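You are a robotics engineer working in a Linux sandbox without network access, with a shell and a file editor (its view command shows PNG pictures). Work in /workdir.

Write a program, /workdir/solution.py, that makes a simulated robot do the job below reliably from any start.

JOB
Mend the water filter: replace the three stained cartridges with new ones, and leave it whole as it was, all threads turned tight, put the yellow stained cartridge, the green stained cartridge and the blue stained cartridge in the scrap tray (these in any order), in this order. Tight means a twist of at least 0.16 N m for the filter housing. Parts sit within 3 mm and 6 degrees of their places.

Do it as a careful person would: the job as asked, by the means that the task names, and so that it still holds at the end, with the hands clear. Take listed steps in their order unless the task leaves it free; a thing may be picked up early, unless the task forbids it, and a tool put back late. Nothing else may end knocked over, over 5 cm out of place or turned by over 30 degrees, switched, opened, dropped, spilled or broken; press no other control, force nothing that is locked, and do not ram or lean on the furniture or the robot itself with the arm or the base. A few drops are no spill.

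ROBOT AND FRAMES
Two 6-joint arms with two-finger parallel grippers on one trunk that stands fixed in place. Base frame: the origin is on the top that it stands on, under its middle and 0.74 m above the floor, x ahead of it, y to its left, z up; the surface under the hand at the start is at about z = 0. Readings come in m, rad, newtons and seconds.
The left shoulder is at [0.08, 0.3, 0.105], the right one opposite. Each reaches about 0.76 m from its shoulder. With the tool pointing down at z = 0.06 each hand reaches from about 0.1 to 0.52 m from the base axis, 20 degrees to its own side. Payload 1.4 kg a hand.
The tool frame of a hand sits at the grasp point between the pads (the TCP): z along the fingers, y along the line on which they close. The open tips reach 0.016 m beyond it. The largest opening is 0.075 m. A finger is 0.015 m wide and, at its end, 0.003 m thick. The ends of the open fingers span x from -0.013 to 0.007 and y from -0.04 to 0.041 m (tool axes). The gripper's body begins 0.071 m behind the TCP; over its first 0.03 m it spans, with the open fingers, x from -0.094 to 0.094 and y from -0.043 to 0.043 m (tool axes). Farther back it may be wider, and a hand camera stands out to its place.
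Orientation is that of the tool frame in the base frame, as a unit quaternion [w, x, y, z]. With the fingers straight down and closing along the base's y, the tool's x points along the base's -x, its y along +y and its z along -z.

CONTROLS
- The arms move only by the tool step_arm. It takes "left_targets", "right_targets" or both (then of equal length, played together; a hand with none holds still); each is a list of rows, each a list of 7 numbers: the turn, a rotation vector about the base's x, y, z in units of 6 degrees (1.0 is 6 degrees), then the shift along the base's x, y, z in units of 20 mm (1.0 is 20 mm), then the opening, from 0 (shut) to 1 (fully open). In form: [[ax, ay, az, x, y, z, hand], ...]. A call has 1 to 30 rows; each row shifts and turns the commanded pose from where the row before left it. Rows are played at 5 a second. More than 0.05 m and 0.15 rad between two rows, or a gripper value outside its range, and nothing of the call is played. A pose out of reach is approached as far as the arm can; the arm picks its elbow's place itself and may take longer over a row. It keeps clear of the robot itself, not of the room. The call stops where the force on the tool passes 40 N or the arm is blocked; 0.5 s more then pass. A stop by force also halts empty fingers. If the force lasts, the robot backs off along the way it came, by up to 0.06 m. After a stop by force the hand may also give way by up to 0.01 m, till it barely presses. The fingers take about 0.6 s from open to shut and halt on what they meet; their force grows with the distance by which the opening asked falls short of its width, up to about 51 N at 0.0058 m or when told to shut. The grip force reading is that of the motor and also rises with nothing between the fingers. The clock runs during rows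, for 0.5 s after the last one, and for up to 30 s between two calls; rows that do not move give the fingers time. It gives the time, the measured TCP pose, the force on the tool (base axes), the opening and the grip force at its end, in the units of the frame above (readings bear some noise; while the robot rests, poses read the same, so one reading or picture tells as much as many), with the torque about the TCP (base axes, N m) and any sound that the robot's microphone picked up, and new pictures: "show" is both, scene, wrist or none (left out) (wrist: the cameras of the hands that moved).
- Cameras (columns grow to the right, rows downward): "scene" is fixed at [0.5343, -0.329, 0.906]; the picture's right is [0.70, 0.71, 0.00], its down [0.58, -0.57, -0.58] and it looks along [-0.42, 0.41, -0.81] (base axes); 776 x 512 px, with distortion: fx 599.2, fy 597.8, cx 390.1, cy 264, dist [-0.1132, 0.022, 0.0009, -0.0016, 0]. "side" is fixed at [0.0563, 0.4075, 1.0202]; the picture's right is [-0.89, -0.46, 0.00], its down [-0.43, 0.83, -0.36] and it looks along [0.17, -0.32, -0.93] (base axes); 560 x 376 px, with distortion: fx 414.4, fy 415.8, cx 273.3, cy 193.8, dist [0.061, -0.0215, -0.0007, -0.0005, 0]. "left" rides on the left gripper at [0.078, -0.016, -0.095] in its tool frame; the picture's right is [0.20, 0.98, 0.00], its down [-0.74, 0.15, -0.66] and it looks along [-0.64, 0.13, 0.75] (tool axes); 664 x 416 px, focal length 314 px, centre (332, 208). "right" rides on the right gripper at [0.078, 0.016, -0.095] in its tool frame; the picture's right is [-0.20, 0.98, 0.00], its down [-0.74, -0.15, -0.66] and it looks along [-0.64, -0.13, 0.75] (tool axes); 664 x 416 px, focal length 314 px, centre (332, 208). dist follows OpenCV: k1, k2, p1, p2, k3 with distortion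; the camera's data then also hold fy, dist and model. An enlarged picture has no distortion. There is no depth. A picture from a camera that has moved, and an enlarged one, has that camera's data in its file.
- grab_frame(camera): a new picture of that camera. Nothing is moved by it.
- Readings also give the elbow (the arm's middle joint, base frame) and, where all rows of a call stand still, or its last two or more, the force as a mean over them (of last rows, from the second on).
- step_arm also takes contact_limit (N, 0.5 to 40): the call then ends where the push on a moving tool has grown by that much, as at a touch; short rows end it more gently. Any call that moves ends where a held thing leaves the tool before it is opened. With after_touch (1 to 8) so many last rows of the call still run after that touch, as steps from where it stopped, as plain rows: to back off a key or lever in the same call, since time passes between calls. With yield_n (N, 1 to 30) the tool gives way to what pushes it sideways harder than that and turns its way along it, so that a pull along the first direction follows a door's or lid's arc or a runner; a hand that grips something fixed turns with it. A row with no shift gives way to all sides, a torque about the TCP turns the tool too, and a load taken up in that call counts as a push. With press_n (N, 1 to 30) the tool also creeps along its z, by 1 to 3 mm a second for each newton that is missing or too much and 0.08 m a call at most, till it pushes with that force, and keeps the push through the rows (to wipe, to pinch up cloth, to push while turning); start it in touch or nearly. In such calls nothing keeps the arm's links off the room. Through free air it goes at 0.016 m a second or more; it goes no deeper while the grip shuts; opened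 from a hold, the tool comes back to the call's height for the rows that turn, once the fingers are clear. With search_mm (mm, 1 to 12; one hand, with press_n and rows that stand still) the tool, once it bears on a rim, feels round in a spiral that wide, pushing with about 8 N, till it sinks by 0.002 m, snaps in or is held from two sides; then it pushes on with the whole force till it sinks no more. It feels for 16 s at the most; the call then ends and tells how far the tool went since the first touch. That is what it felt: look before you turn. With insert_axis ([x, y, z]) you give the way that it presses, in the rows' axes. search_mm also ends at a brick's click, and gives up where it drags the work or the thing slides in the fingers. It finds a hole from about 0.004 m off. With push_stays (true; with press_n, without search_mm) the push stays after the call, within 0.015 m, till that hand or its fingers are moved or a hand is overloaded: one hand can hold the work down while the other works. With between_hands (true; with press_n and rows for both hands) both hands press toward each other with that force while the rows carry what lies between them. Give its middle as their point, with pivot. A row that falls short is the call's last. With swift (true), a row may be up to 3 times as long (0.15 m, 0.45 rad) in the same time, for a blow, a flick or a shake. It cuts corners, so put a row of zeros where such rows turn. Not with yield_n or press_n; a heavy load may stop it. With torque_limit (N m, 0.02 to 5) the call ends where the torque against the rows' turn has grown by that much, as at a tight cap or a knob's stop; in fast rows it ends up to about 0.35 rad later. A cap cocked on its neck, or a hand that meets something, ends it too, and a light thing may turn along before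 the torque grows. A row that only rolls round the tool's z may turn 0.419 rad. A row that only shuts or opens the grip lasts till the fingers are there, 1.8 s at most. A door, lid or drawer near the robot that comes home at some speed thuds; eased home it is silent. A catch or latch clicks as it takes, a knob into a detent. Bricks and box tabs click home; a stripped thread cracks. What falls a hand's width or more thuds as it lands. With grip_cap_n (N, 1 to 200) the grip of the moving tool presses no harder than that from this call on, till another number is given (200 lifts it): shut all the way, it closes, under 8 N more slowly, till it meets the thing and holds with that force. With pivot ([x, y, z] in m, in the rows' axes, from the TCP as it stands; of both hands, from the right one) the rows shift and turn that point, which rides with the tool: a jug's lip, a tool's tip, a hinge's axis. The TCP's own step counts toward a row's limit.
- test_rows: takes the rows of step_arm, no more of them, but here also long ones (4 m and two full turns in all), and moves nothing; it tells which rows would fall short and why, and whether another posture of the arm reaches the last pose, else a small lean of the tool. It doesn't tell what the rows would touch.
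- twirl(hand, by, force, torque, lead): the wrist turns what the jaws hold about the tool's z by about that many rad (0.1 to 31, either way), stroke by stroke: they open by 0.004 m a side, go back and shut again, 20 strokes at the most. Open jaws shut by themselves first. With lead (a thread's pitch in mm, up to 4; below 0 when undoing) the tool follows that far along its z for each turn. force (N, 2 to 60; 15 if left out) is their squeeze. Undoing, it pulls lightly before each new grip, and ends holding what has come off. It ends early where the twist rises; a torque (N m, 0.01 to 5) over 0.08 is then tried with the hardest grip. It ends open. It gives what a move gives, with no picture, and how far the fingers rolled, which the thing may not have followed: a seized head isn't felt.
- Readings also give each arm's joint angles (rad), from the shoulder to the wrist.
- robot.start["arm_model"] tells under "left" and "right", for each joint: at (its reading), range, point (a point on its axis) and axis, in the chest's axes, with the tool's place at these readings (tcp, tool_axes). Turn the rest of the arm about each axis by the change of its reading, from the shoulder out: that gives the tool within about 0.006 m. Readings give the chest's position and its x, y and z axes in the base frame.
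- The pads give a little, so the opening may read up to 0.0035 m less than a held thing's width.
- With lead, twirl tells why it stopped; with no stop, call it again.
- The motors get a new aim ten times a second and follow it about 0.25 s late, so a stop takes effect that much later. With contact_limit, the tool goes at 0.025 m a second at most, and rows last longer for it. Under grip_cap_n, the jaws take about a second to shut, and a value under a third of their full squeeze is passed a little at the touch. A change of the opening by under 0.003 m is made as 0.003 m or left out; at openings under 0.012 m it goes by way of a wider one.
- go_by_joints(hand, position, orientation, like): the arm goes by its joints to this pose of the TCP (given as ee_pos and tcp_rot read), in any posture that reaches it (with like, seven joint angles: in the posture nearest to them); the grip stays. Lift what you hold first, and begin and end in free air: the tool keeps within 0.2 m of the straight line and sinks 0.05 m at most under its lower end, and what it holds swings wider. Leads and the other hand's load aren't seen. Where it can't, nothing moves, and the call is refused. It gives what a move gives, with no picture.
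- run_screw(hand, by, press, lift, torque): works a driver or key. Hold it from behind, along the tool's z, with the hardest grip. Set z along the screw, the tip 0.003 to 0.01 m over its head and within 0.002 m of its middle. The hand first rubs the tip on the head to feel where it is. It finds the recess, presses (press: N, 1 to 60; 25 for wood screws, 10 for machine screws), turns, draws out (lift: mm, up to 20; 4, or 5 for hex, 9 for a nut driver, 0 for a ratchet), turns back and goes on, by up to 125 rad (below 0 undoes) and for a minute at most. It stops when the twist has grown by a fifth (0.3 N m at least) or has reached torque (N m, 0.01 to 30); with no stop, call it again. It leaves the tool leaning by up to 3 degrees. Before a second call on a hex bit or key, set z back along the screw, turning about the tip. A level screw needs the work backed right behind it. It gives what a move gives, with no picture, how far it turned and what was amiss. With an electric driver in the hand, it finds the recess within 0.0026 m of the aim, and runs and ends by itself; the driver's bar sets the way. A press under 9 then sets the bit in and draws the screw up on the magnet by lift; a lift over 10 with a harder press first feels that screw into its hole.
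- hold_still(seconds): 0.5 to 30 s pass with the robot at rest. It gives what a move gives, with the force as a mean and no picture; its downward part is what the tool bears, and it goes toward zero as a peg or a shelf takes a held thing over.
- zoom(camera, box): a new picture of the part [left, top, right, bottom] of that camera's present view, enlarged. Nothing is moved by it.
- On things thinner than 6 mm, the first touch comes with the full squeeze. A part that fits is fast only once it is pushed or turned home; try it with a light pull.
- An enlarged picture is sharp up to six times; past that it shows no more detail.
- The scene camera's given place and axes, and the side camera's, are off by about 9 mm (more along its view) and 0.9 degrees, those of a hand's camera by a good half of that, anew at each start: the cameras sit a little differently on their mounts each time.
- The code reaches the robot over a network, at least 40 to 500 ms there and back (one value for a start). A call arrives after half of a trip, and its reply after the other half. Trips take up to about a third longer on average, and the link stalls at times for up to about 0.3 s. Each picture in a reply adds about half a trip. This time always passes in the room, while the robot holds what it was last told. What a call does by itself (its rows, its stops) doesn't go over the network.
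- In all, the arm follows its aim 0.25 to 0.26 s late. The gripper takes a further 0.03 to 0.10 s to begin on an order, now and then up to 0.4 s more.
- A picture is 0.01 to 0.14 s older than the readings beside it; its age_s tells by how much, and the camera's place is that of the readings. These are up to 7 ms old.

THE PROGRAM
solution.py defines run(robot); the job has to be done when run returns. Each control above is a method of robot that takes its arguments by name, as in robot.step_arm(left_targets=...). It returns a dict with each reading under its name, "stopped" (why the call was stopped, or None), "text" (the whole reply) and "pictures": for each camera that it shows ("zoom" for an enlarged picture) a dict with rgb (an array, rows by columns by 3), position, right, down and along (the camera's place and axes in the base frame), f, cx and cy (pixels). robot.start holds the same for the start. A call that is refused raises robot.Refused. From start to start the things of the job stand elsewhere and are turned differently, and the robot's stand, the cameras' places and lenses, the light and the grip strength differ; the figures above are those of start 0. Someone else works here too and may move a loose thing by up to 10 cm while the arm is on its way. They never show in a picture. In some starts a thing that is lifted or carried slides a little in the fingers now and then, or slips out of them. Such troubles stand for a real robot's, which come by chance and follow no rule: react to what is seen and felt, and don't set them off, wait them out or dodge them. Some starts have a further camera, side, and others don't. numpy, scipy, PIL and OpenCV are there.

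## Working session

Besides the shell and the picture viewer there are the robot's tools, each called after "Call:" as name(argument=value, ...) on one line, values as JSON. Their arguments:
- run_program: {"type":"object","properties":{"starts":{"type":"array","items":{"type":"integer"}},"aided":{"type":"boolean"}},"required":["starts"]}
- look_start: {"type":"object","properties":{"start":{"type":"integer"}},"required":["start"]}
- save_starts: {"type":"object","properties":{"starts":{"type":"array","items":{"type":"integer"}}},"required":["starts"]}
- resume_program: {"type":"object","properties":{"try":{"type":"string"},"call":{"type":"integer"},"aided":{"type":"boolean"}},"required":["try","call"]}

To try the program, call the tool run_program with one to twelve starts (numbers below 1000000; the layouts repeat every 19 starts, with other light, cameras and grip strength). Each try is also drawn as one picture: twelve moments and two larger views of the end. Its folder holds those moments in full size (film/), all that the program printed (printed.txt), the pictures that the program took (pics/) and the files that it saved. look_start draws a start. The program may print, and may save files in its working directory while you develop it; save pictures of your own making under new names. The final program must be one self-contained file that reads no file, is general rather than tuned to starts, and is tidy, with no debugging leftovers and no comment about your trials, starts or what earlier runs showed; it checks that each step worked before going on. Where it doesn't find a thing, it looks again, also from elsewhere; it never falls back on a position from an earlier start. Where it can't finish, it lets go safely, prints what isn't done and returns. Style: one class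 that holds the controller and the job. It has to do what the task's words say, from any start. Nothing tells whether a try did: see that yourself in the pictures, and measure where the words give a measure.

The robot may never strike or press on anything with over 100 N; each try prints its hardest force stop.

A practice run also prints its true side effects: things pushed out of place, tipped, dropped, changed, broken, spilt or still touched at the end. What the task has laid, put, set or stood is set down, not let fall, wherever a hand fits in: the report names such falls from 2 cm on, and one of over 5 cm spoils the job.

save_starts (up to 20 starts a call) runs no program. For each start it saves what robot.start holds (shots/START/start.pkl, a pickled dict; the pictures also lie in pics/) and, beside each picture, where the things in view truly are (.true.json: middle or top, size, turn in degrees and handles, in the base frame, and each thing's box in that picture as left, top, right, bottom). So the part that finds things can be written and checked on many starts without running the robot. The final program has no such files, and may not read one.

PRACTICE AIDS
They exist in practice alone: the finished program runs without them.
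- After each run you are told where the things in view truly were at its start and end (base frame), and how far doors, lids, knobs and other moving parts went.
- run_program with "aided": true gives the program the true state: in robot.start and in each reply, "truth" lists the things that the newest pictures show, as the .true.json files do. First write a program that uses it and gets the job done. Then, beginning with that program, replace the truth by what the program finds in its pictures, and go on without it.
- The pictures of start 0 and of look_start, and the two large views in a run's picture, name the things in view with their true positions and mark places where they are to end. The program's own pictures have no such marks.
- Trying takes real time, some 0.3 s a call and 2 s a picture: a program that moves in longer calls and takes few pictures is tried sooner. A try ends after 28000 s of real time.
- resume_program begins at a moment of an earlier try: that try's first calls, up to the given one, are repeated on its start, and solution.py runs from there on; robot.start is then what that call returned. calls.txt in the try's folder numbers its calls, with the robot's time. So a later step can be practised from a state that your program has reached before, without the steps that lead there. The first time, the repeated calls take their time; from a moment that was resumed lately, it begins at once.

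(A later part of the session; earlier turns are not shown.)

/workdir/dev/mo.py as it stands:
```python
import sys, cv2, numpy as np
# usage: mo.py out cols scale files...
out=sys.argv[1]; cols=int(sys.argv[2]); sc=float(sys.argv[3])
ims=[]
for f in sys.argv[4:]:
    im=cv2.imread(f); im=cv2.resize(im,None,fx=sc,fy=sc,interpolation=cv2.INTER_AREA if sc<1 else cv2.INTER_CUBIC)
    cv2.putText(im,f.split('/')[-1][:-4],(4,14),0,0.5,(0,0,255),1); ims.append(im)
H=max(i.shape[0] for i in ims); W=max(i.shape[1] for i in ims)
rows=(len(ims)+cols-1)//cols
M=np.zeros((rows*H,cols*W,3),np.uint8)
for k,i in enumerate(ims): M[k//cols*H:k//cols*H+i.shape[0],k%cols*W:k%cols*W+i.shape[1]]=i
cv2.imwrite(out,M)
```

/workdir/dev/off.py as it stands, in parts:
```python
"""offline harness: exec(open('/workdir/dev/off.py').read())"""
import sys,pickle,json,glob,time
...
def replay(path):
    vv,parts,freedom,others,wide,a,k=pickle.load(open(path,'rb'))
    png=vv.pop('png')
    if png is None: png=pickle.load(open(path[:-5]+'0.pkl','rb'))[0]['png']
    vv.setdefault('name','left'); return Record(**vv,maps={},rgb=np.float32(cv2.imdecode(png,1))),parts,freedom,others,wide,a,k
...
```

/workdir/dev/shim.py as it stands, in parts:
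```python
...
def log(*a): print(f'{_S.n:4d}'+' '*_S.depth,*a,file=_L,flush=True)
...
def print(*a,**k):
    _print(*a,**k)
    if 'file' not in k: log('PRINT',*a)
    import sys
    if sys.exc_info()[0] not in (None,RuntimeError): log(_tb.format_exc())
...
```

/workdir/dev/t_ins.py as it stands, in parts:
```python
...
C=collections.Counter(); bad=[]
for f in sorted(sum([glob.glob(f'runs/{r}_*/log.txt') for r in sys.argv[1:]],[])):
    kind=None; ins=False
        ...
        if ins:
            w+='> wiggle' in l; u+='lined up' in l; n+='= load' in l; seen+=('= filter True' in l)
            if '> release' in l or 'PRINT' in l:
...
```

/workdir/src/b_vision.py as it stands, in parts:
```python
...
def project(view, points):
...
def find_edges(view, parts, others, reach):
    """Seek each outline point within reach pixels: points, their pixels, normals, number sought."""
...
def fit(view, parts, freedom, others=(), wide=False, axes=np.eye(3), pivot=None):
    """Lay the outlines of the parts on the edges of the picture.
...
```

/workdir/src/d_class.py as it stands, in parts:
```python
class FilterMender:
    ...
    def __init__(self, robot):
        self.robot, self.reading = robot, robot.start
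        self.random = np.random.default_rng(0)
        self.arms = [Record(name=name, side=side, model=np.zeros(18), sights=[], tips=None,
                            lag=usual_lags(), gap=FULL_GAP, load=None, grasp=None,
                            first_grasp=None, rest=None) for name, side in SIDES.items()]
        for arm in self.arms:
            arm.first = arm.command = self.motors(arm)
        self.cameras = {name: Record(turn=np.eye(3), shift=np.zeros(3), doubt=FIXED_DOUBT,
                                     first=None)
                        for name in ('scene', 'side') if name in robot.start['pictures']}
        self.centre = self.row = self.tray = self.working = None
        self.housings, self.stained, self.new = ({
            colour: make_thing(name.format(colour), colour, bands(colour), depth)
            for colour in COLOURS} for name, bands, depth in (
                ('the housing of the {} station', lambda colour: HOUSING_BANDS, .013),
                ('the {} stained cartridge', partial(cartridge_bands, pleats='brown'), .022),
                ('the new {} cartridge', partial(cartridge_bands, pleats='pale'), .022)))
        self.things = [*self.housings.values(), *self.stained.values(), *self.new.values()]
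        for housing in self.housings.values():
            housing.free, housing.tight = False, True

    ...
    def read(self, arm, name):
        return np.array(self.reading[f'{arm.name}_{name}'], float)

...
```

```bash
cd /workdir && sed -n 1,90p runs/043_start98/log.txt | cut -c1-200
```

```text
   0 NO SIDE
   2 line l [357.4 291.7 200. ] e=[ 0.6 -0.4 -1.5] er=[-0.5  0.4  0. ] F=[4.1 1.4 2.3] M=[ -3.  12. -10.] gap=75.0 gf=0
   4 line r [ 356.6 -292.   200. ] e=[-1.1  0.7 -2.7] er=[ 0.2  0.7 -0.1] F=[ 3.  -0.4  3. ] M=[ 6. -5.  7.] gap=75.0 gf=0
   4 ---- t=6 real=3 cpu=1
   4 > find_filter
   6  travel l [156.6 507.2 226.1] az 65 tilt 24 e=[-4.  -2.2 -0.4] clr 83
   8  travel r [ 156.6 -507.2  226.1] az -65 tilt 24 e=[-1.1 -0.2  0.8] clr 83
  10  fit n6 w1 edges 178 share 0.37 score 0.78 d=[ 5.1 15.7  0. ] cam [-0.  -0.5 -2.3] [ 0.3  0.1 -0.1]
  10  > correct_cameras
  12   fit n6 w1 edges 189 share 0.39 score 0.78 d=[-0.6  0.9  0. ] cam [ 0.3 -0.2 -2. ] [ 0.3  0.1 -0.1]
  12  = cameras {'scene': [0.3, 0.1, -0.3]}
  12 ---- t=16 real=18 cpu=3
  12 > calibrate left
  14  travel l [239.4 135.3 193.5] az -3 tilt 26 e=[-0.2  0.9 -1.9] clr 75
  15  fit n6 w1 edges 164 share 0.57 score 0.72 d=[0. 0. 0.] cam [10.2 20.8 10.5] [ 0.8  3.7 -8.2]
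  15  model [ 2.1  0.3  0.   1.2 -3.7 -5.4] [22.2  9.1  8.3 -0.3  3.1  1.6] [ 0.2  0.2 -0. ] [0. 0. 0.] [-100.1  -57.7   85.6  -24.9]
  16  travel l [338.2 154.2 239.7] az -61 tilt 21 e=[-0.1 -0.2  1.8] clr 53
  17  fit n6 w1 edges 47 share 0.16 score 0.58 d=[0. 0. 0.] cam [-13.6   5.9  -4.2] [-0.3  2.4 -0.9]
  18  travel l [340.2  -1.  186.8] az 18 tilt 33 e=[-1.5 -0.   3.2] clr 57
  19  fit n6 w1 edges 163 share 0.38 score 0.74 d=[0. 0. 0.] cam [-9.6 -7.6 -2.2] [-1.8 -3.   1.3]
  20  travel l [277.3 179.5 188.9] az -39 tilt 26 e=[-0.2 -0.3 -0.2] clr 47
  21  fit n6 w1 edges 174 share 0.54 score 0.65 d=[0. 0. 0.] cam [-13.4  -9.9  -5.2] [ 0.2 -1.5  3.2]
  21  model [-1.4 -1.2  0.1  1.6 -3.6 -7.8] [12.1 -7.3  2.3 -0.1  4.2  1.4] [0.6 0.2 0.2] [0.1 0.4 0.9] [-100.1  -57.7   85.6  -24.9]
  22  travel l [332.5  95.4 208.3] az -28 tilt 19 e=[0.1 0.2 0.2] clr 41
  23  fit n6 w1 edges 88 share 0.41 score 0.71 d=[0. 0. 0.] cam [-9.8 -7.4 -0.5] [-0.2  0.2  0.1]
  24  travel l [250.9  76.3 185.1] az 12 tilt 10 e=[ 0.2  0.2 -2.8] clr 64
  25  fit n6 w1 edges 142 share 0.40 score 0.68 d=[0. 0. 0.] cam [0.5 4.6 3. ] [-0.4  0.9 -0.7]
  26  travel l [321.1  43.4 209.9] az -5 tilt 19 e=[1.2 0.5 1.3] clr 45
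  27  fit n6 w1 edges 79 share 0.22 score 0.63 d=[0. 0. 0.] cam [-0.9  3.1 -7.1] [-2.   2.  -1.4]
  28  travel l [306.7  66.6 210.6] az 12 tilt 37 e=[-0.9 -0.  -0.9] clr 47
  29  fit n6 w1 edges 49 share 0.15 score 0.62 d=[0. 0. 0.] cam [-2.4  9.8 -5.6] [-2.8 -0.2  2. ]
  30  travel l [259.3 176.9 185.2] az -14 tilt 37 e=[-1.8  0.4  0.5] clr 54
  31  fit n6 w1 edges 121 share 0.47 score 0.63 d=[0. 0. 0.] cam [ 3.1 -1.1  1. ] [-1.8  0.1 -0.4]
  31  model [ 3.3 -1.8  0.3  2.  -2.7 -3.9] [24.4  5.6  0.8 -1.   1.7  1.5] [-0.3  0.5 -0.2] [ 1.4 -0.8 -1.9] [-100.1  -57.7   85.6  -24.9]
  32  travel l [286.5 151.9 214. ] az -42 tilt 18 e=[ 1.2 -0.6 -1.5] clr 54
  33  fit n6 w1 edges 161 share 0.49 score 0.70 d=[0. 0. 0.] cam [-1.5 -9.2  0.1] [0.7 0.6 3.2]
  33  model [ 1.4 -1.   0.6  0.9 -2.4 -4.2] [15.4  0.7  5.  -0.9  3.9  0.8] [0.5 0.6 0.2] [ 2.8 -0.4 -1.4] [-100.1  -57.7   85.6  -24.9]
  34  travel l [243.4 121.6 172.6] az 4 tilt 37 e=[ 0.3 -0.4  0.4] clr 64
  35  fit n6 w1 edges 183 share 0.58 score 0.80 d=[0. 0. 0.] cam [-1.8 12.1 -1.4] [-1.  -0.9 -3.2]
  35  model [ 3.8 -0.4  0.7  0.6 -1.4 -2.6] [19.4  9.7  6.  -1.   4.8  0.5] [0.8 0.7 0.3] [ 1.3 -0.5 -1.5] [-100.1  -57.7   85.6  -24.9]
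  36  travel l [259.3 120.  188.1] az -11 tilt 9 e=[ 1.1 -0.7  0.3] clr 49
  37  fit n6 w1 edges 157 share 0.48 score 0.71 d=[0. 0. 0.] cam [-2.2  4.  -0.2] [ 0.2 -0.5 -1.5]
  37  model [ 5.  -0.5  0.6  0.9 -1.5 -2.2] [23.9 13.7  5.2 -0.8  3.8  0.8] [0.5 0.6 0.1] [ 0.9 -0.7 -1.8] [-100.1  -57.7   85.6  -24.9]
  37 ---- t=74 real=72 cpu=11
  37 > calibrate right
  38  travel l [197.9 505.9 229.6] az 56 tilt 23 e=[-0.4  0.5 -2.8] clr -2
  40  travel r [403.2  -4.8 172.7] az 62 tilt 22 e=[-1.8 -0.1  3.2] clr 71
  41  fit n6 w1 edges 62 share 0.15 score 0.53 d=[0. 0. 0.] cam [ -7.4 -10.3  13.3] [-0.4  0.7 -0.3]
  42  travel r [369.7 -61.4 238.3] az 86 tilt 33 e=[ 5.   1.5 -5.3] clr 148
  43  fit n6 w1 edges 40 share 0.14 score 0.40 d=[0. 0. 0.] cam [-7.6  3.2 43.2] [ 4.5 -4.7 -1.1]
  44  travel r [421.3 -51.2 177.4] az 66 tilt 29 e=[-1.4  1.6 -0.6] clr 106
  45  fit n6 w1 edges 65 share 0.20 score 0.55 d=[0. 0. 0.] cam [-16.8 -18.6   1.4] [-7.2  9.8 -2.9]
  46  travel r [310.  -28.9 186.8] az 78 tilt 34 e=[-0.5  0.1  0.6] clr 122
  47  fit n6 w1 edges 115 share 0.31 score 0.59 d=[0. 0. 0.] cam [ 26.3 -34.2  -1.6] [-6.3  1.3  5.9]
  48  travel r [364.5 -27.6 184.3] az 42 tilt 23 e=[ 1.5 -0.8 -0.1] clr 86
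  49  fit n6 w1 edges 28 share 0.22 score 0.95 d=[0. 0. 0.] cam [-0.1 -5.6 52.8] [ 13.9 -17.2   3.6]
  50  travel r [294.7   0.4 180.4] az 29 tilt 34 e=[ 0.9 -0.9  0.2] clr 72
  51  fit n6 w1 edges 53 share 0.14 score 0.59 d=[0. 0. 0.] cam [-7.6  6.  18. ] [ 2.9 -6.7  2.8]
  52  travel r [289.9 -14.  178.8] az 58 tilt 37 e=[-0.2 -1.5  2. ] clr 105
  53  fit n6 w1 edges 114 share 0.30 score 0.62 d=[0. 0. 0.] cam [  0.9 -25.3 -23.9] [-4.7 -0.2  1.1]
  54  travel r [271.2  38.3 182.3] az 27 tilt 22 e=[-0.4 -0.3 -0.1] clr 65
  55  fit n6 w1 edges 80 share 0.21 score 0.65 d=[0. 0. 0.] cam [-21.6  10.7 -25.9] [-6.2  0.1 -3.4]
  56  travel r [413.7  11.  195.6] az 85 tilt 34 e=[-1.2  1.9  3.1] clr 65
  57  fit n6 w1 edges 28 share 0.17 score 0.79 d=[0. 0. 0.] cam [ 14.1 -14.1  37. ] [ 8.5  1.2 -5.6]
  58  travel r [351.7 -50.6 180. ] az 94 tilt 36 e=[ 1.6  1.9 -2.4] clr 116
  59  fit n6 w1 edges 85 share 0.21 score 0.56 d=[0. 0. 0.] cam [28.7  1.8  5.6] [-3.1 -1.2  4.4]
  60  travel r [368.4 -13.1 174.2] az 55 tilt 31 e=[2.7 1.2 4.2] clr 75
  61  fit n6 w1 edges 25 share 0.15 score 0.75 d=[0. 0. 0.] cam [ 6.3 12.9 61.5] [ 7.5 -7.8 -3.9]
  62  travel r [323.6  17.8 198. ] az 34 tilt 19 e=[1.4 1.3 0.9] clr 56
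  63  fit n6 w1 edges 154 share 0.42 score 0.68 d=[0. 0. 0.] cam [  1.2 -25.2   2.1] [-6.1  4.1 -0.2]
  63 PRINT Setback: the right hand camera does not see the filter.
  63 > free_hands
  64 ---- t=129 real=140 cpu=19
  64 > calibrate right
  65  travel r [383.   -5.9 174.5] az 97 tilt 34 e=[ 1.5 -0.2 -7.5] clr 64
  66  fit n6 w1 edges 27 share 0.10 score 0.56 d=[0. 0. 0.] cam [12.8 -2.  49.2] [ 6.4 -1.3 -4.5]
  67  travel r [315.  -40.7 194.8] az 84 tilt 35 e=[-1.7  0.3 -1.3] clr 131
  68  fit n6 w1 edges 108 share 0.30 score 0.68 d=[0. 0. 0.] cam [-20.6 -26.9  -7.7] [-4.3  3.3 -3.8]
  69  travel r [348.5   8.1 200.8] az 74 tilt 27 e=[-1.2  0.8  1.4] clr 79
  70  fit n6 w1 edges 47 share 0.11 score 0.57 d=[0. 0. 0.] cam [ 1.  -6.8 12.1] [-0.1  1.1 -1.1]
  71  travel r [327.2   1.7 177.8] az 47 tilt 22 e=[ 0.2  0.7 -2.9] clr 66
  72  fit n6 w1 edges 130 share 0.35 score 0.74 d=[0. 0. 0.] cam [ -1.2 -29.7  10. ] [-6.4  5.  -0.8]
  73  travel r [394.4 -56.3 177.8] az 55 tilt 33 e=[-2.5  3.1  0.9] clr 114
  74  fit n6 w1 edges 72 share 0.19 score 0.65 d=[0. 0. 0.] cam [ -6.1 -16.1 -11.7] [-4.3  1.4  0.9]
  75   travel r [412.2  -1.  186.7] az 64 tilt 23 e=[19.2 15.9  4. ] clr 68
  75   FAR F=[-5.6 -3.4 -5.6] M=[ 36. -32.  -6.] gap=75.0 gf=0 q [ 0.68  0.69  0.61  1.35  1.41 -0.41] cmd [ 0.69  0.71  0.58  1.48  1.43 -0.42] route [[0.58, 0.2, 1.42, 0.95, 1.34, -0.32], [0.68, 0.6
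right_finger_force: 0.0
right_joint angles: [0.684, 0.693, 0.0, 0.606, 1.349, 1.408, -0.408]
right_elbow: [0.2058, -0.181, 0.3079]
right joints allow a turn about the tool's z of: [2.618, -1.571]
```

```bash
cd /workdir && python dev/mo.py /tmp/m.png 2 1 runs/043_start98/fits/0010_0.jpg runs/043_start98/fits/0012_0.jpg runs/043_start98/fits/0015_0.jpg runs/043_start98/fits/0035_0.jpg; ls runs/043_start98/pics | head -12
```

```text
000_left.json
000_left.png
000_right.json
000_right.png
000_scene.json
000_scene.png
000_side.json
000_side.png
012_scene.json
012_scene.png
013_zoom.json
013_zoom.png
```

View /tmp/m.png

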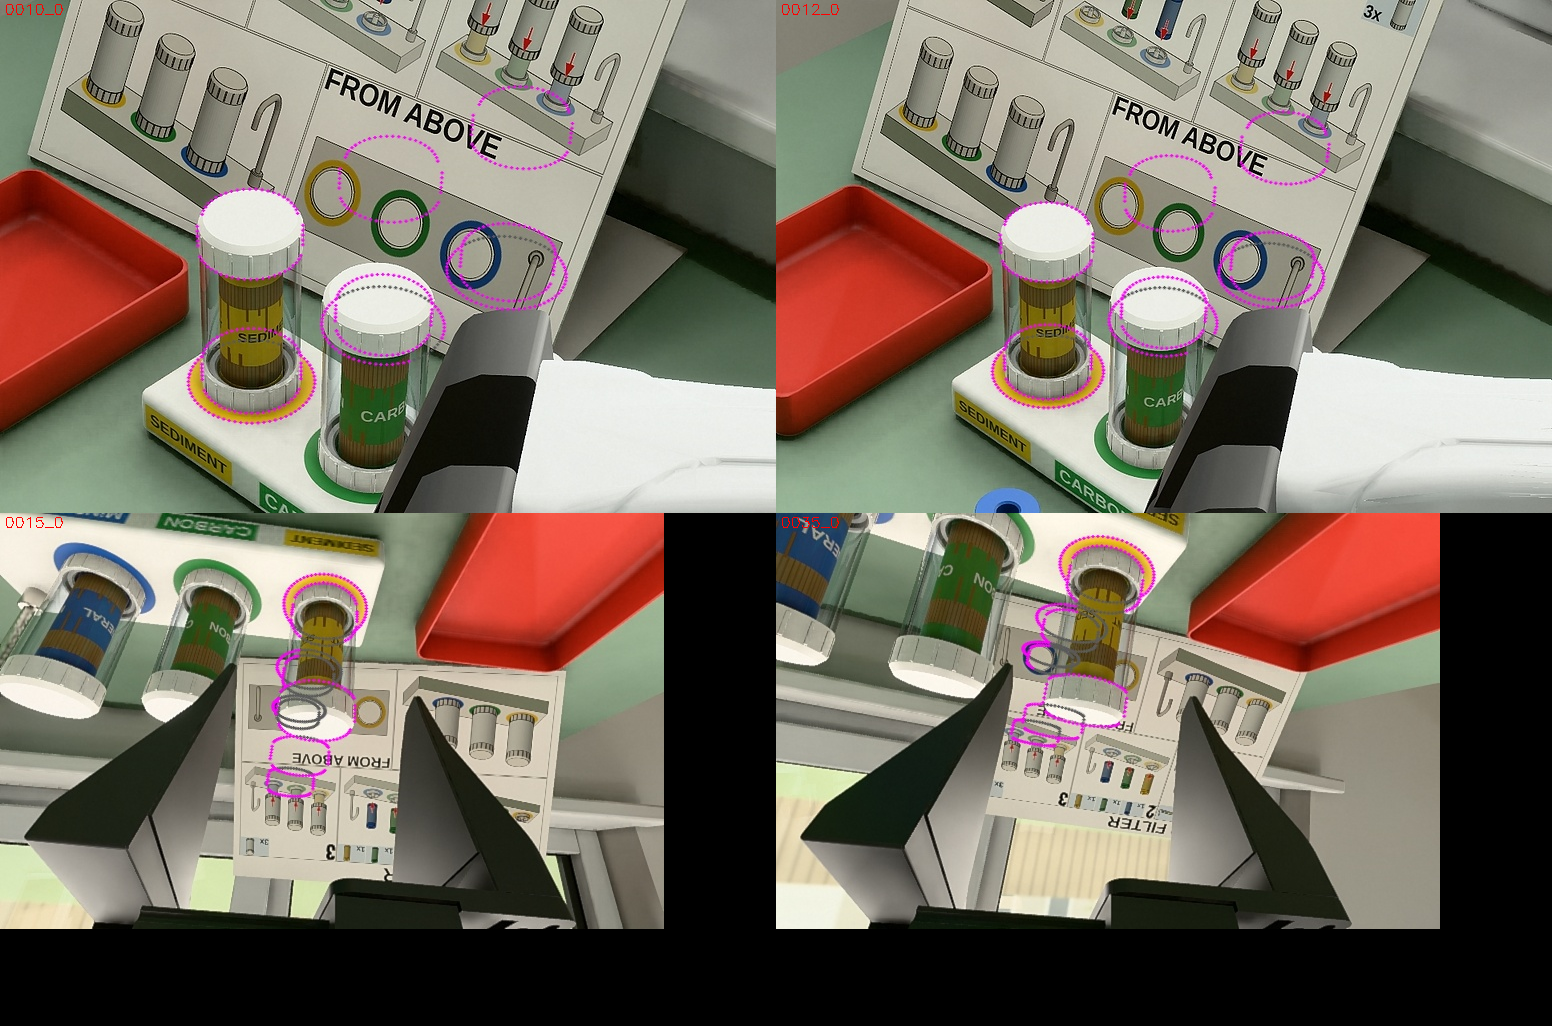

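```bash
cd /workdir && cat > dev/t_ff.py <<'EOF'
exec(open('/workdir/dev/off.py').read())
import re
for run in sorted(sum([glob.glob(f'runs/{r}_*') for r in sys.argv[1:]],[])):
    L=open(run+'/log.txt').read().split('> correct_cameras')[0]
    if 'find_filter' not in L: continue
    out=[]
    for c in re.findall(r'^ *(\d+) +fit n6',L,re.M):
        v,parts,fr,oth,w,a,k=replay(f'{run}/fits/{int(c):04d}_0.pkl'); r=fit(v,parts,fr,oth,w)
        per=[]
        for i in range(6):
            p,px,n,s=find_edges(r.view,[r.parts[i]],[x for j,x in enumerate(r.parts) if j!=i],2)
            per.append(f'{(np.abs(((project(r.view,p)-px)*n).sum(-1))<1).sum()}/{s}')
        out.append(f'{c} {v.name} e{r.edges} sh{r.share:.2f} sc{r.score:.2f} '+' '.join(per))
    print(run[5:],' || '.join(out),flush=True)
EOF
python dev/t_ff.py 043 039 038 | cut -c1-200
```

```text
038_start52 10 scene e328 sh0.73 sc0.96 40/59 33/41 31/35 79/106 71/109 76/101
038_start54 10 scene e421 sh0.84 sc0.96 47/51 47/53 48/53 92/114 93/114 94/114
038_start59 10 scene e384 sh0.85 sc0.96 47/53 47/51 48/51 88/101 84/100 68/98
038_start62 10 scene e415 sh0.84 sc0.99 47/51 47/51 48/51 94/114 90/114 89/114
038_start64 10 scene e417 sh0.84 sc0.99 47/51 47/51 48/51 90/114 91/114 96/116
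038_start65 10 scene e391 sh0.83 sc1.00 47/53 47/55 49/57 79/102 82/103 84/103
038_start66 10 scene e360 sh0.83 sc0.98 46/50 47/49 47/47 82/98 75/96 66/94
038_start67 10 scene e412 sh0.82 sc0.99 47/52 47/53 48/53 93/114 88/114 91/114
038_start68 10 scene e57 sh0.12 sc0.58 0/49 1/49 0/49 21/111 21/114 10/114 || 16 scene e231 sh0.64 sc0.81 27/42 27/45 47/49 46/78 22/58 61/88
038_start72 10 scene e394 sh0.80 sc0.98 47/51 40/51 41/44 87/115 91/115 88/115
038_start74 10 scene e295 sh0.74 sc0.99 42/55 20/28 18/24 84/115 63/90 69/88
038_start75 10 scene e411 sh0.82 sc1.00 47/53 47/52 49/51 88/115 89/115 92/115
039_start76 11 scene e130 sh0.32 sc0.57 0/49 4/48 24/26 21/114 12/93 70/77 || 12 side e326 sh0.78 sc0.99 34/36 47/49 43/46 69/94 66/96 70/98
039_start77 11 scene e271 sh0.84 sc0.98 0/0 25/27 47/49 24/29 81/101 92/115 || 12 side e316 sh0.75 sc0.95 43/46 45/47 45/47 70/96 59/94 54/91
039_start78 10 scene e401 sh0.85 sc1.00 47/59 47/55 47/52 89/104 89/102 80/98
039_start79 11 scene e381 sh0.77 sc0.97 43/55 44/51 36/41 79/116 90/115 90/115 || 12 side e347 sh0.85 sc0.88 45/51 45/47 45/47 86/87 84/87 52/90
039_start80 11 scene e33 sh0.08 sc0.40 1/49 1/49 2/26 10/114 8/110 8/61 || 12 side e24 sh0.20 sc0.36 0/39 0/19 0/0 29/56 0/8 0/0 || 19 scene e35 sh0.09 sc0.34 0/49 0/39 0/6 11/114 14/104 7/67 || 20 si
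039_start81 11 scene e359 sh0.77 sc0.98 44/56 34/44 32/38 87/115 80/110 83/105 || 12 side e401 sh0.86 sc1.00 47/55 47/53 48/53 90/103 84/101 83/102
039_start82 10 scene e131 sh0.27 sc0.75 1/49 0/49 32/49 16/114 25/114 57/114 || 16 scene e47 sh0.10 sc0.51 0/49 0/49 0/49 16/114 12/114 19/114 || 22 scene e69 sh0.14 sc0.64 0/49 0/49 0/49 27/114 19/11
039_start83 10 scene e304 sh0.75 sc0.89 8/9 47/49 48/49 43/70 83/114 77/114
039_start84 11 scene e293 sh0.73 sc0.99 16/25 23/32 47/58 59/89 67/94 80/104 || 12 side e379 sh0.83 sc1.00 47/51 47/53 47/54 76/98 79/98 83/100
039_start85 10 scene e306 sh0.72 sc0.83 23/36 23/38 47/49 59/90 62/95 91/115
039_start87 10 scene e392 sh0.83 sc0.99 47/57 47/55 48/53 90/106 83/102 77/100
039_start91 10 scene e367 sh0.79 sc0.95 13/32 42/49 49/49 82/104 89/115 92/115
043_start102 10 scene e417 sh0.84 sc0.98 46/51 47/51 48/51 90/114 95/114 92/116
043_start103 11 scene e398 sh0.84 sc1.00 47/55 47/55 49/57 82/101 88/103 88/105 || 12 side e365 sh0.87 sc1.00 43/47 45/47 38/42 83/91 79/94 79/98
043_start86 11 scene e366 sh0.81 sc1.00 47/51 47/51 47/51 76/100 73/98 77/100 || 12 side e345 sh0.83 sc0.96 44/47 45/47 46/47 68/92 73/92 67/92
043_start88 10 scene e60 sh0.12 sc0.63 0/49 12/49 2/49 9/114 19/114 18/114 || 16 scene e55 sh0.14 sc0.61 0/0 1/49 0/49 4/62 21/114 30/114 || 22 scene e17 sh0.05 sc0.27 0/6 0/35 0/39 2/81 8/87 4/83 || 
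043_start89 10 scene e328 sh0.79 sc0.99 22/28 24/33 47/59 71/93 75/98 89/106
043_start90 10 scene e367 sh0.83 sc0.91 47/51 30/37 31/38 95/116 82/101 81/99
043_start92 10 scene e408 sh0.81 sc0.99 47/53 47/53 47/53 91/114 86/114 90/114
043_start93 11 scene e314 sh0.78 sc0.92 44/53 21/26 23/31 88/115 66/89 73/87 || 12 side e58 sh0.14 sc0.58 1/35 1/36 0/49 15/85 19/88 25/114
043_start94 10 scene e48 sh0.17 sc0.54 0/18 1/21 0/20 17/69 21/83 10/74 || 16 scene e152 sh0.54 sc0.59 2/10 0/30 47/49 0/0 10/75 92/115
043_start95 11 scene e30 sh0.53 sc0.96 0/0 0/0 0/0 0/12 1/3 29/41 || 12 side e390 sh0.84 sc1.00 47/55 47/53 48/51 83/103 86/102 78/98
043_start98 10 scene e178 sh0.37 sc0.78 2/49 0/41 49/49 20/115 16/115 94/115
043_start99 10 scene e300 sh0.72 sc0.99 37/59 23/35 24/31 83/107 68/93 66/91
```

```bash
cd /workdir && python dev/t_ff.py 039 043 2>/dev/null | grep "start80\|start82\|start88" | tr '|' '\n' | grep -v '^$' | cut -c1-120; python dev/mo.py /tmp/m.png 3 .66 $(ls runs/039_start80/pics/0[0-3]*_scene.png | sed -n 2,4p) $(ls runs/039_start82/pics/0[0-3]*_scene.png | sed -n 2,4p) $(ls runs/043_start88/pics/0[0-3]*_scene.png | sed -n 2,4p) $(ls runs/043_start94/pics/0[0-3]*_scene.png | sed -n 2,3p) runs/043_start94/fits/0016_0.jpg
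```

```text
039_start80 11 scene e33 sh0.08 sc0.40 1/49 1/49 2/26 10/114 8/110 8/61 
 12 side e24 sh0.20 sc0.36 0/39 0/19 0/0 29/56 0/8 0/0 
 19 scene e35 sh0.09 sc0.34 0/49 0/39 0/6 11/114 14/104 7/67 
 20 side e48 sh0.28 sc0.30 0/48 0/26 0/0 43/67 6/32 0/0 
 27 scene e165 sh0.56 sc0.62 0/19 1/30 47/49 6/15 19/67 91/114 
 28 side e353 sh0.88 sc0.96 43/47 42/49 44/47 83/88 76/84 63/86
039_start82 10 scene e131 sh0.27 sc0.75 1/49 0/49 32/49 16/114 25/114 57/114 
 16 scene e47 sh0.10 sc0.51 0/49 0/49 0/49 16/114 12/114 19/114 
 22 scene e69 sh0.14 sc0.64 0/49 0/49 0/49 27/114 19/114 30/114 
 26 left e66 sh0.24 sc0.65 0/0 6/48 2/48 0/0 27/91 31/92 
 28 left e15 sh0.26 sc0.42 0/0 0/0 0/0 0/0 7/21 10/36 
 30 left e374 sh0.82 sc0.97 43/47 42/47 45/47 91/114 89/115 64/88
043_start88 10 scene e60 sh0.12 sc0.63 0/49 12/49 2/49 9/114 19/114 18/114 
 16 scene e55 sh0.14 sc0.61 0/0 1/49 0/49 4/62 21/114 30/114 
 22 scene e17 sh0.05 sc0.27 0/6 0/35 0/39 2/81 8/87 4/83 
 26 left e91 sh0.21 sc0.67 0/47 3/49 10/47 34/97 24/108 19/93 
 28 left e66 sh0.20 sc0.72 3/34 4/47 3/25 8/33 17/89 30/98 
 30 left e377 sh0.83 sc0.97 42/47 43/47 45/47 64/86 92/115 90/113
```

View /tmp/m.png

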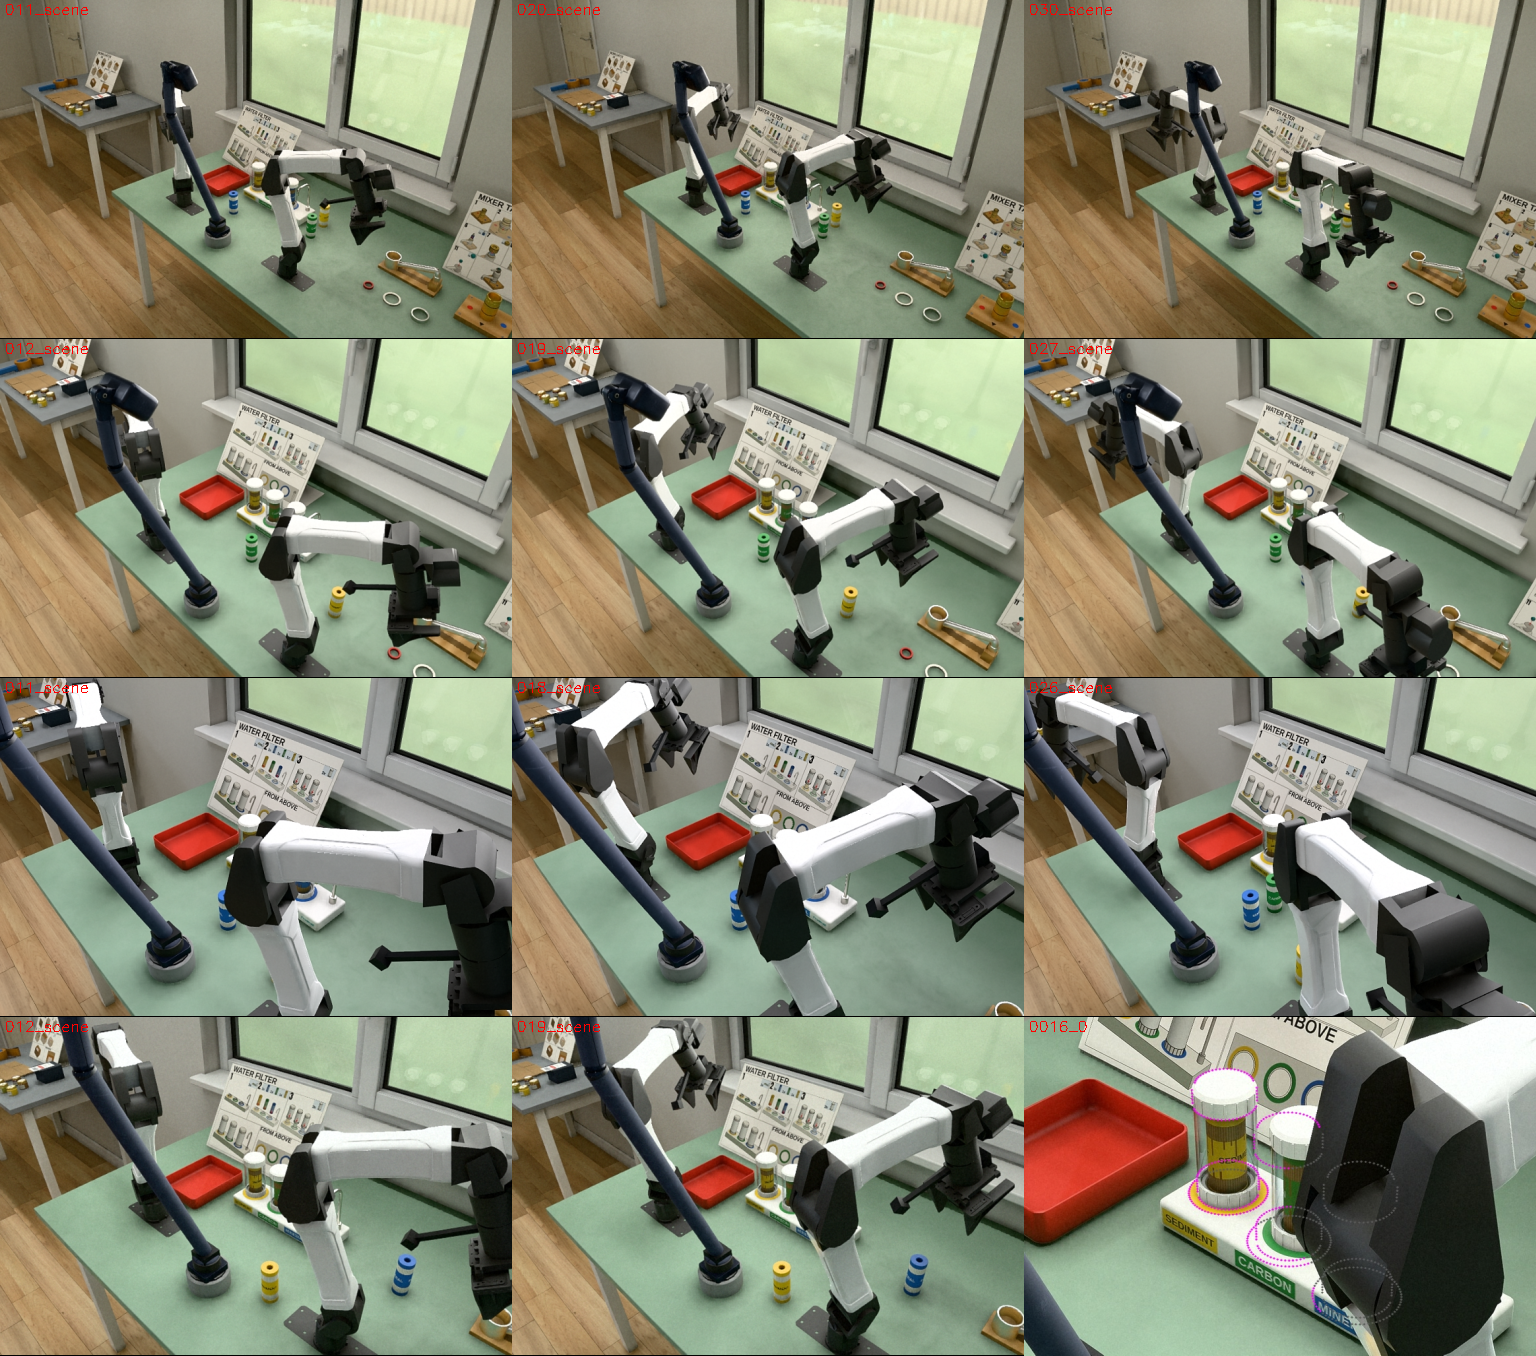

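```bash
cd /workdir && cat > dev/t_cal.py <<'EOF'
import re,glob,sys,numpy as np
np.set_printoptions(precision=2,suppress=True,linewidth=200)
A=[];B=[]
for f in sorted(sum([glob.glob(f'runs/{r}_*/log.txt') for r in sys.argv[1:]],[])):
    if '043_start98' in f: continue
    s=open(f).read()
    if '> calibrate' not in s: continue
    cal=s[s.index('> calibrate'):].split('> find_tray')[0]; cc=s[s.index('> correct_cam'):s.index('> calibrate')]
    g=lambda t:[(f[5:-8],int(a),int(b),float(c),float(d)) for a,b,c,d in re.findall(r'(\d+) +fit n6 w1 edges (\d+) share (\S+) score (\S+)',t)]
    A+=g(cal); B+=g(cc)
for X in (A,B):
    print(len(X),np.histogram([x[3] for x in X],[0,.35,.45,.5,.55,.6,.65,.7,.8,1])[0]); print([x for x in X if .3<x[3]<.66])
EOF
python dev/t_cal.py 043 039 038; grep -n "tray\|PRINT" runs/043_start102/log.txt | cut -c1-170 | head -40
```

```text
428 [  6   2   0   0   0   0   0   5 415]
[('038_start66', 37, 50, 0.35, 0.94), ('039_start80', 56, 58, 0.35, 0.93), ('039_start83', 31, 61, 0.34, 0.73), ('043_start102', 31, 56, 0.33, 0.86)]
48 [ 2  0  0  1  1  0  1 15 28]
[('038_start68', 22, 154, 0.53, 0.39), ('038_start68', 28, 234, 0.65, 0.78), ('043_start88', 33, 43, 0.34, 0.73), ('043_start94', 22, 149, 0.58, 0.58)]
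56:  43 > find_tray
59:  49  = tray True [337. 465.   0.] 0 [[0.345, 0.465, 0.02]]
190: 148 > park the blue stained cartridge tray
438: 315 > park the green stained cartridge tray
714: 512 > park the yellow stained cartridge tray
897: 644 > transfer the blue stained cartridge tray
916: 653  = tray True [340. 465.   0.] 0 [[0.345, 0.465, 0.02]]
918: 653  > set_down left part[286. 501.   4.] tray
923: 655   = tray True [337. 465.   0.] 0 [[0.345, 0.465, 0.02]]
927: 658   > release left rec part[286. 501.   4.] tray
936: 662      = the blue stained cartridge tray seated False foot [290.3 505.1   4.5] tilt 0.0 hd -48 TRUE [297. 504.  52.] tilt 0 yaw 13.0 d=[-6.6  1.1  0. ]
937: 662     = the blue stained cartridge tray seated False foot [290.3 505.1   4.5] tilt 0.0 hd -48 TRUE [297. 504.  52.] tilt 0 yaw 13.0 d=[-6.6  1.1  0. ]
939: 662 > transfer the green stained cartridge tray
958: 671  = tray True [340. 465.   0.] 0 [[0.345, 0.465, 0.02]]
960: 671  > set_down left part[394. 501.   4.] tray
965: 673   = tray False [340. 465.   0.] 0 [[0.345, 0.465, 0.02]]
966: 673 PRINT Setback: the place in the scrap tray is not where it was.
969: 674 > transfer the green stained cartridge tray
976: 676  = tray True [340. 465.   0.] 0 [[0.345, 0.465, 0.02]]
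978: 676  > set_down left part[394. 501.   4.] tray
983: 678   = tray False [340. 465.   0.] 0 [[0.345, 0.465, 0.02]]
984: 678 PRINT Setback: the place in the scrap tray is not where it was.
987: 679 > transfer the green stained cartridge tray
994: 681  = tray True [340. 465.   0.] 0 [[0.345, 0.465, 0.02]]
996: 681  > set_down left part[394. 501.   4.] tray
1001: 683   = tray False [340. 465.   0.] 0 [[0.345, 0.465, 0.02]]
1002: 683 PRINT Setback: the place in the scrap tray is not where it was.
1005: 684 > transfer the green stained cartridge tray
1012: 686  = tray True [337. 465.   0.] 0 [[0.345, 0.465, 0.02]]
1014: 686  > set_down left part[373. 501.   4.] tray
1019: 688   = tray True [334.8 464.1   0. ] 177 [[0.345, 0.465, 0.02]]
1023: 691   > release left rec part[373. 501.   4.] tray
1034: 695      = the green stained cartridge tray seated False foot [374.4 500.5   4.4] tilt 0.0 hd -45 TRUE [382. 503.  52.] tilt 0 yaw 0.0 d=[-7.6 -2.6 -0.1]
1035: 695     = the green stained cartridge tray seated False foot [374.4 500.5   4.4] tilt 0.0 hd -45 TRUE [382. 503.  52.] tilt 0 yaw 0.0 d=[-7.6 -2.6 -0.1]
1037: 695 > transfer the yellow stained cartridge tray
1056: 704  = tray True [340. 465.   0.] 0 [[0.345, 0.465, 0.02]]
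1058: 704  > set_down left part[286. 429.   4.] tray
1063: 706   = tray True [334. 465.   0.] 0 [[0.345, 0.465, 0.02]]
1067: 709   > release left rec part[286. 429.   4.] tray
1078: 713      = the yellow stained cartridge tray seated False foot [284.9 428.6   5.4] tilt 0.0 hd -49 TRUE [295. 430.  52.] tilt 0 yaw -2.0 d=[-10.1  -1.4   0.9]
```

```bash
cd /workdir && grep "= filter True\|> unscrew\|> tighten\|> insert\|wiggle" runs/043_start90/log.txt | awk '{$1=$1};1' | sed 's/= filter True//; s/34\. \]//; s/the housing of the//' | tr '\n' ';' | cut -c1-2500
```

```text
64 > unscrew  blue station;70  [273.5 4.6  45.5;114  [274.6 5.  45.3;136  [272.9 3.9  45.2;158 > insert left;160  [274.4 3.7  45.3;164  [273.9 3.  45.3;171  [274.1 3.1  45.0;183 > insert right;185  [274.8 2.8  45.2;193  [273. 3. 34.] 45.0;201  [273.7 4.1  45.4;201 > tighten  blue station;203  [274.5 4.4  45.4;250  [274.3 4.6  45.2;250 > unscrew  green station;252  [273.7 3.6  45.3;296  [272.8 3.8  45.2;315  [274.3 3.8  45.4;337 > insert right;339  [273.9 4.2  45.4;345  [273. 4.3  45.0;348  [271.9 4.5  45.0;355  [273.8 4.6  45.1;362 > insert right;364  [273.9 2.6  45.2;370  [272.8 4.5  45.1;374  [272.8 5.4  45.0;376  [273.2 5.8  44.9;381  [273. 4.7  45.6;381 > tighten  green station;383  [272.8 2.9  45.4;437  [272.6 5.5  45.5;437 > unscrew  yellow station;442  [273.4 3.3  45.1;478  [275.5 3.3  45.4;496  [269.5 8.3  47.5;522 > insert right;524  [269. 10.4  47.7;528  [269.3 9.3  47.7;535  [267.7 11.6  47.7;545 > insert left;547  [268.1 10.4  47.5;557  [268.5 8.7  47.6;557 > tighten  yellow station;559  [268.3 9.2  47.4;611  [268.6 8.3  47.5;
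```

```bash
cd /workdir; wc src/*.py; ls dev | head -100
```

```text
  212  1286  8602 src/a_head.py
  496  3226 24901 src/b_vision.py
   86   523  4084 src/c_room.py
 1143  6632 60429 src/d_class.py
 1937 11667 98016 total
__pycache__
a1.py
a10.py
a11.py
a2.py
a3.py
a4.py
a5.py
a6.py
a7.py
a8.py
a9.py
b_vision_old.py
build.py
core.py
e1.py
e2.py
e3.py
e30.py
e31.py
e32.py
e33.py
e34.py
e35.py
e36.py
e37.py
e38.py
e39.py
e4.py
e40.py
e41.py
e42.py
e43.py
e44.py
e45.py
e46.py
e47.py
ed.py
fits.pkl
fits2.pkl
h1.py
h5.py
h6.py
h7.py
h_457.py
kin.py
kin0.py
lib.py
lint.py
m0.png
m1.png
m2.png
m3.png
m4.png
mo.py
mont.py
off.py
ov.py
pix.pkl
shim.py
src_022
src_033
src_036
src_043
src_047
t_cal.py
t_col.py
t_crop.py
t_det.py
t_end.py
t_ff.py
t_flip.py
t_flip2.py
t_hand.py
t_ins.py
t_lag.py
t_lag2.py
t_lay.py
t_lay2.py
t_load.py
t_load2.py
t_load3.py
t_lost.py
t_merit.py
t_pix.py
t_rest.py
t_self.py
t_stand.py
t_tint.py
t_tips.py
t_tips2.py
t_tips3.py
t_tips4.py
t_tray.py
t_tray2.py
t_tray3.py
t_tray4.py
tri.py
v.png
vis.py
```

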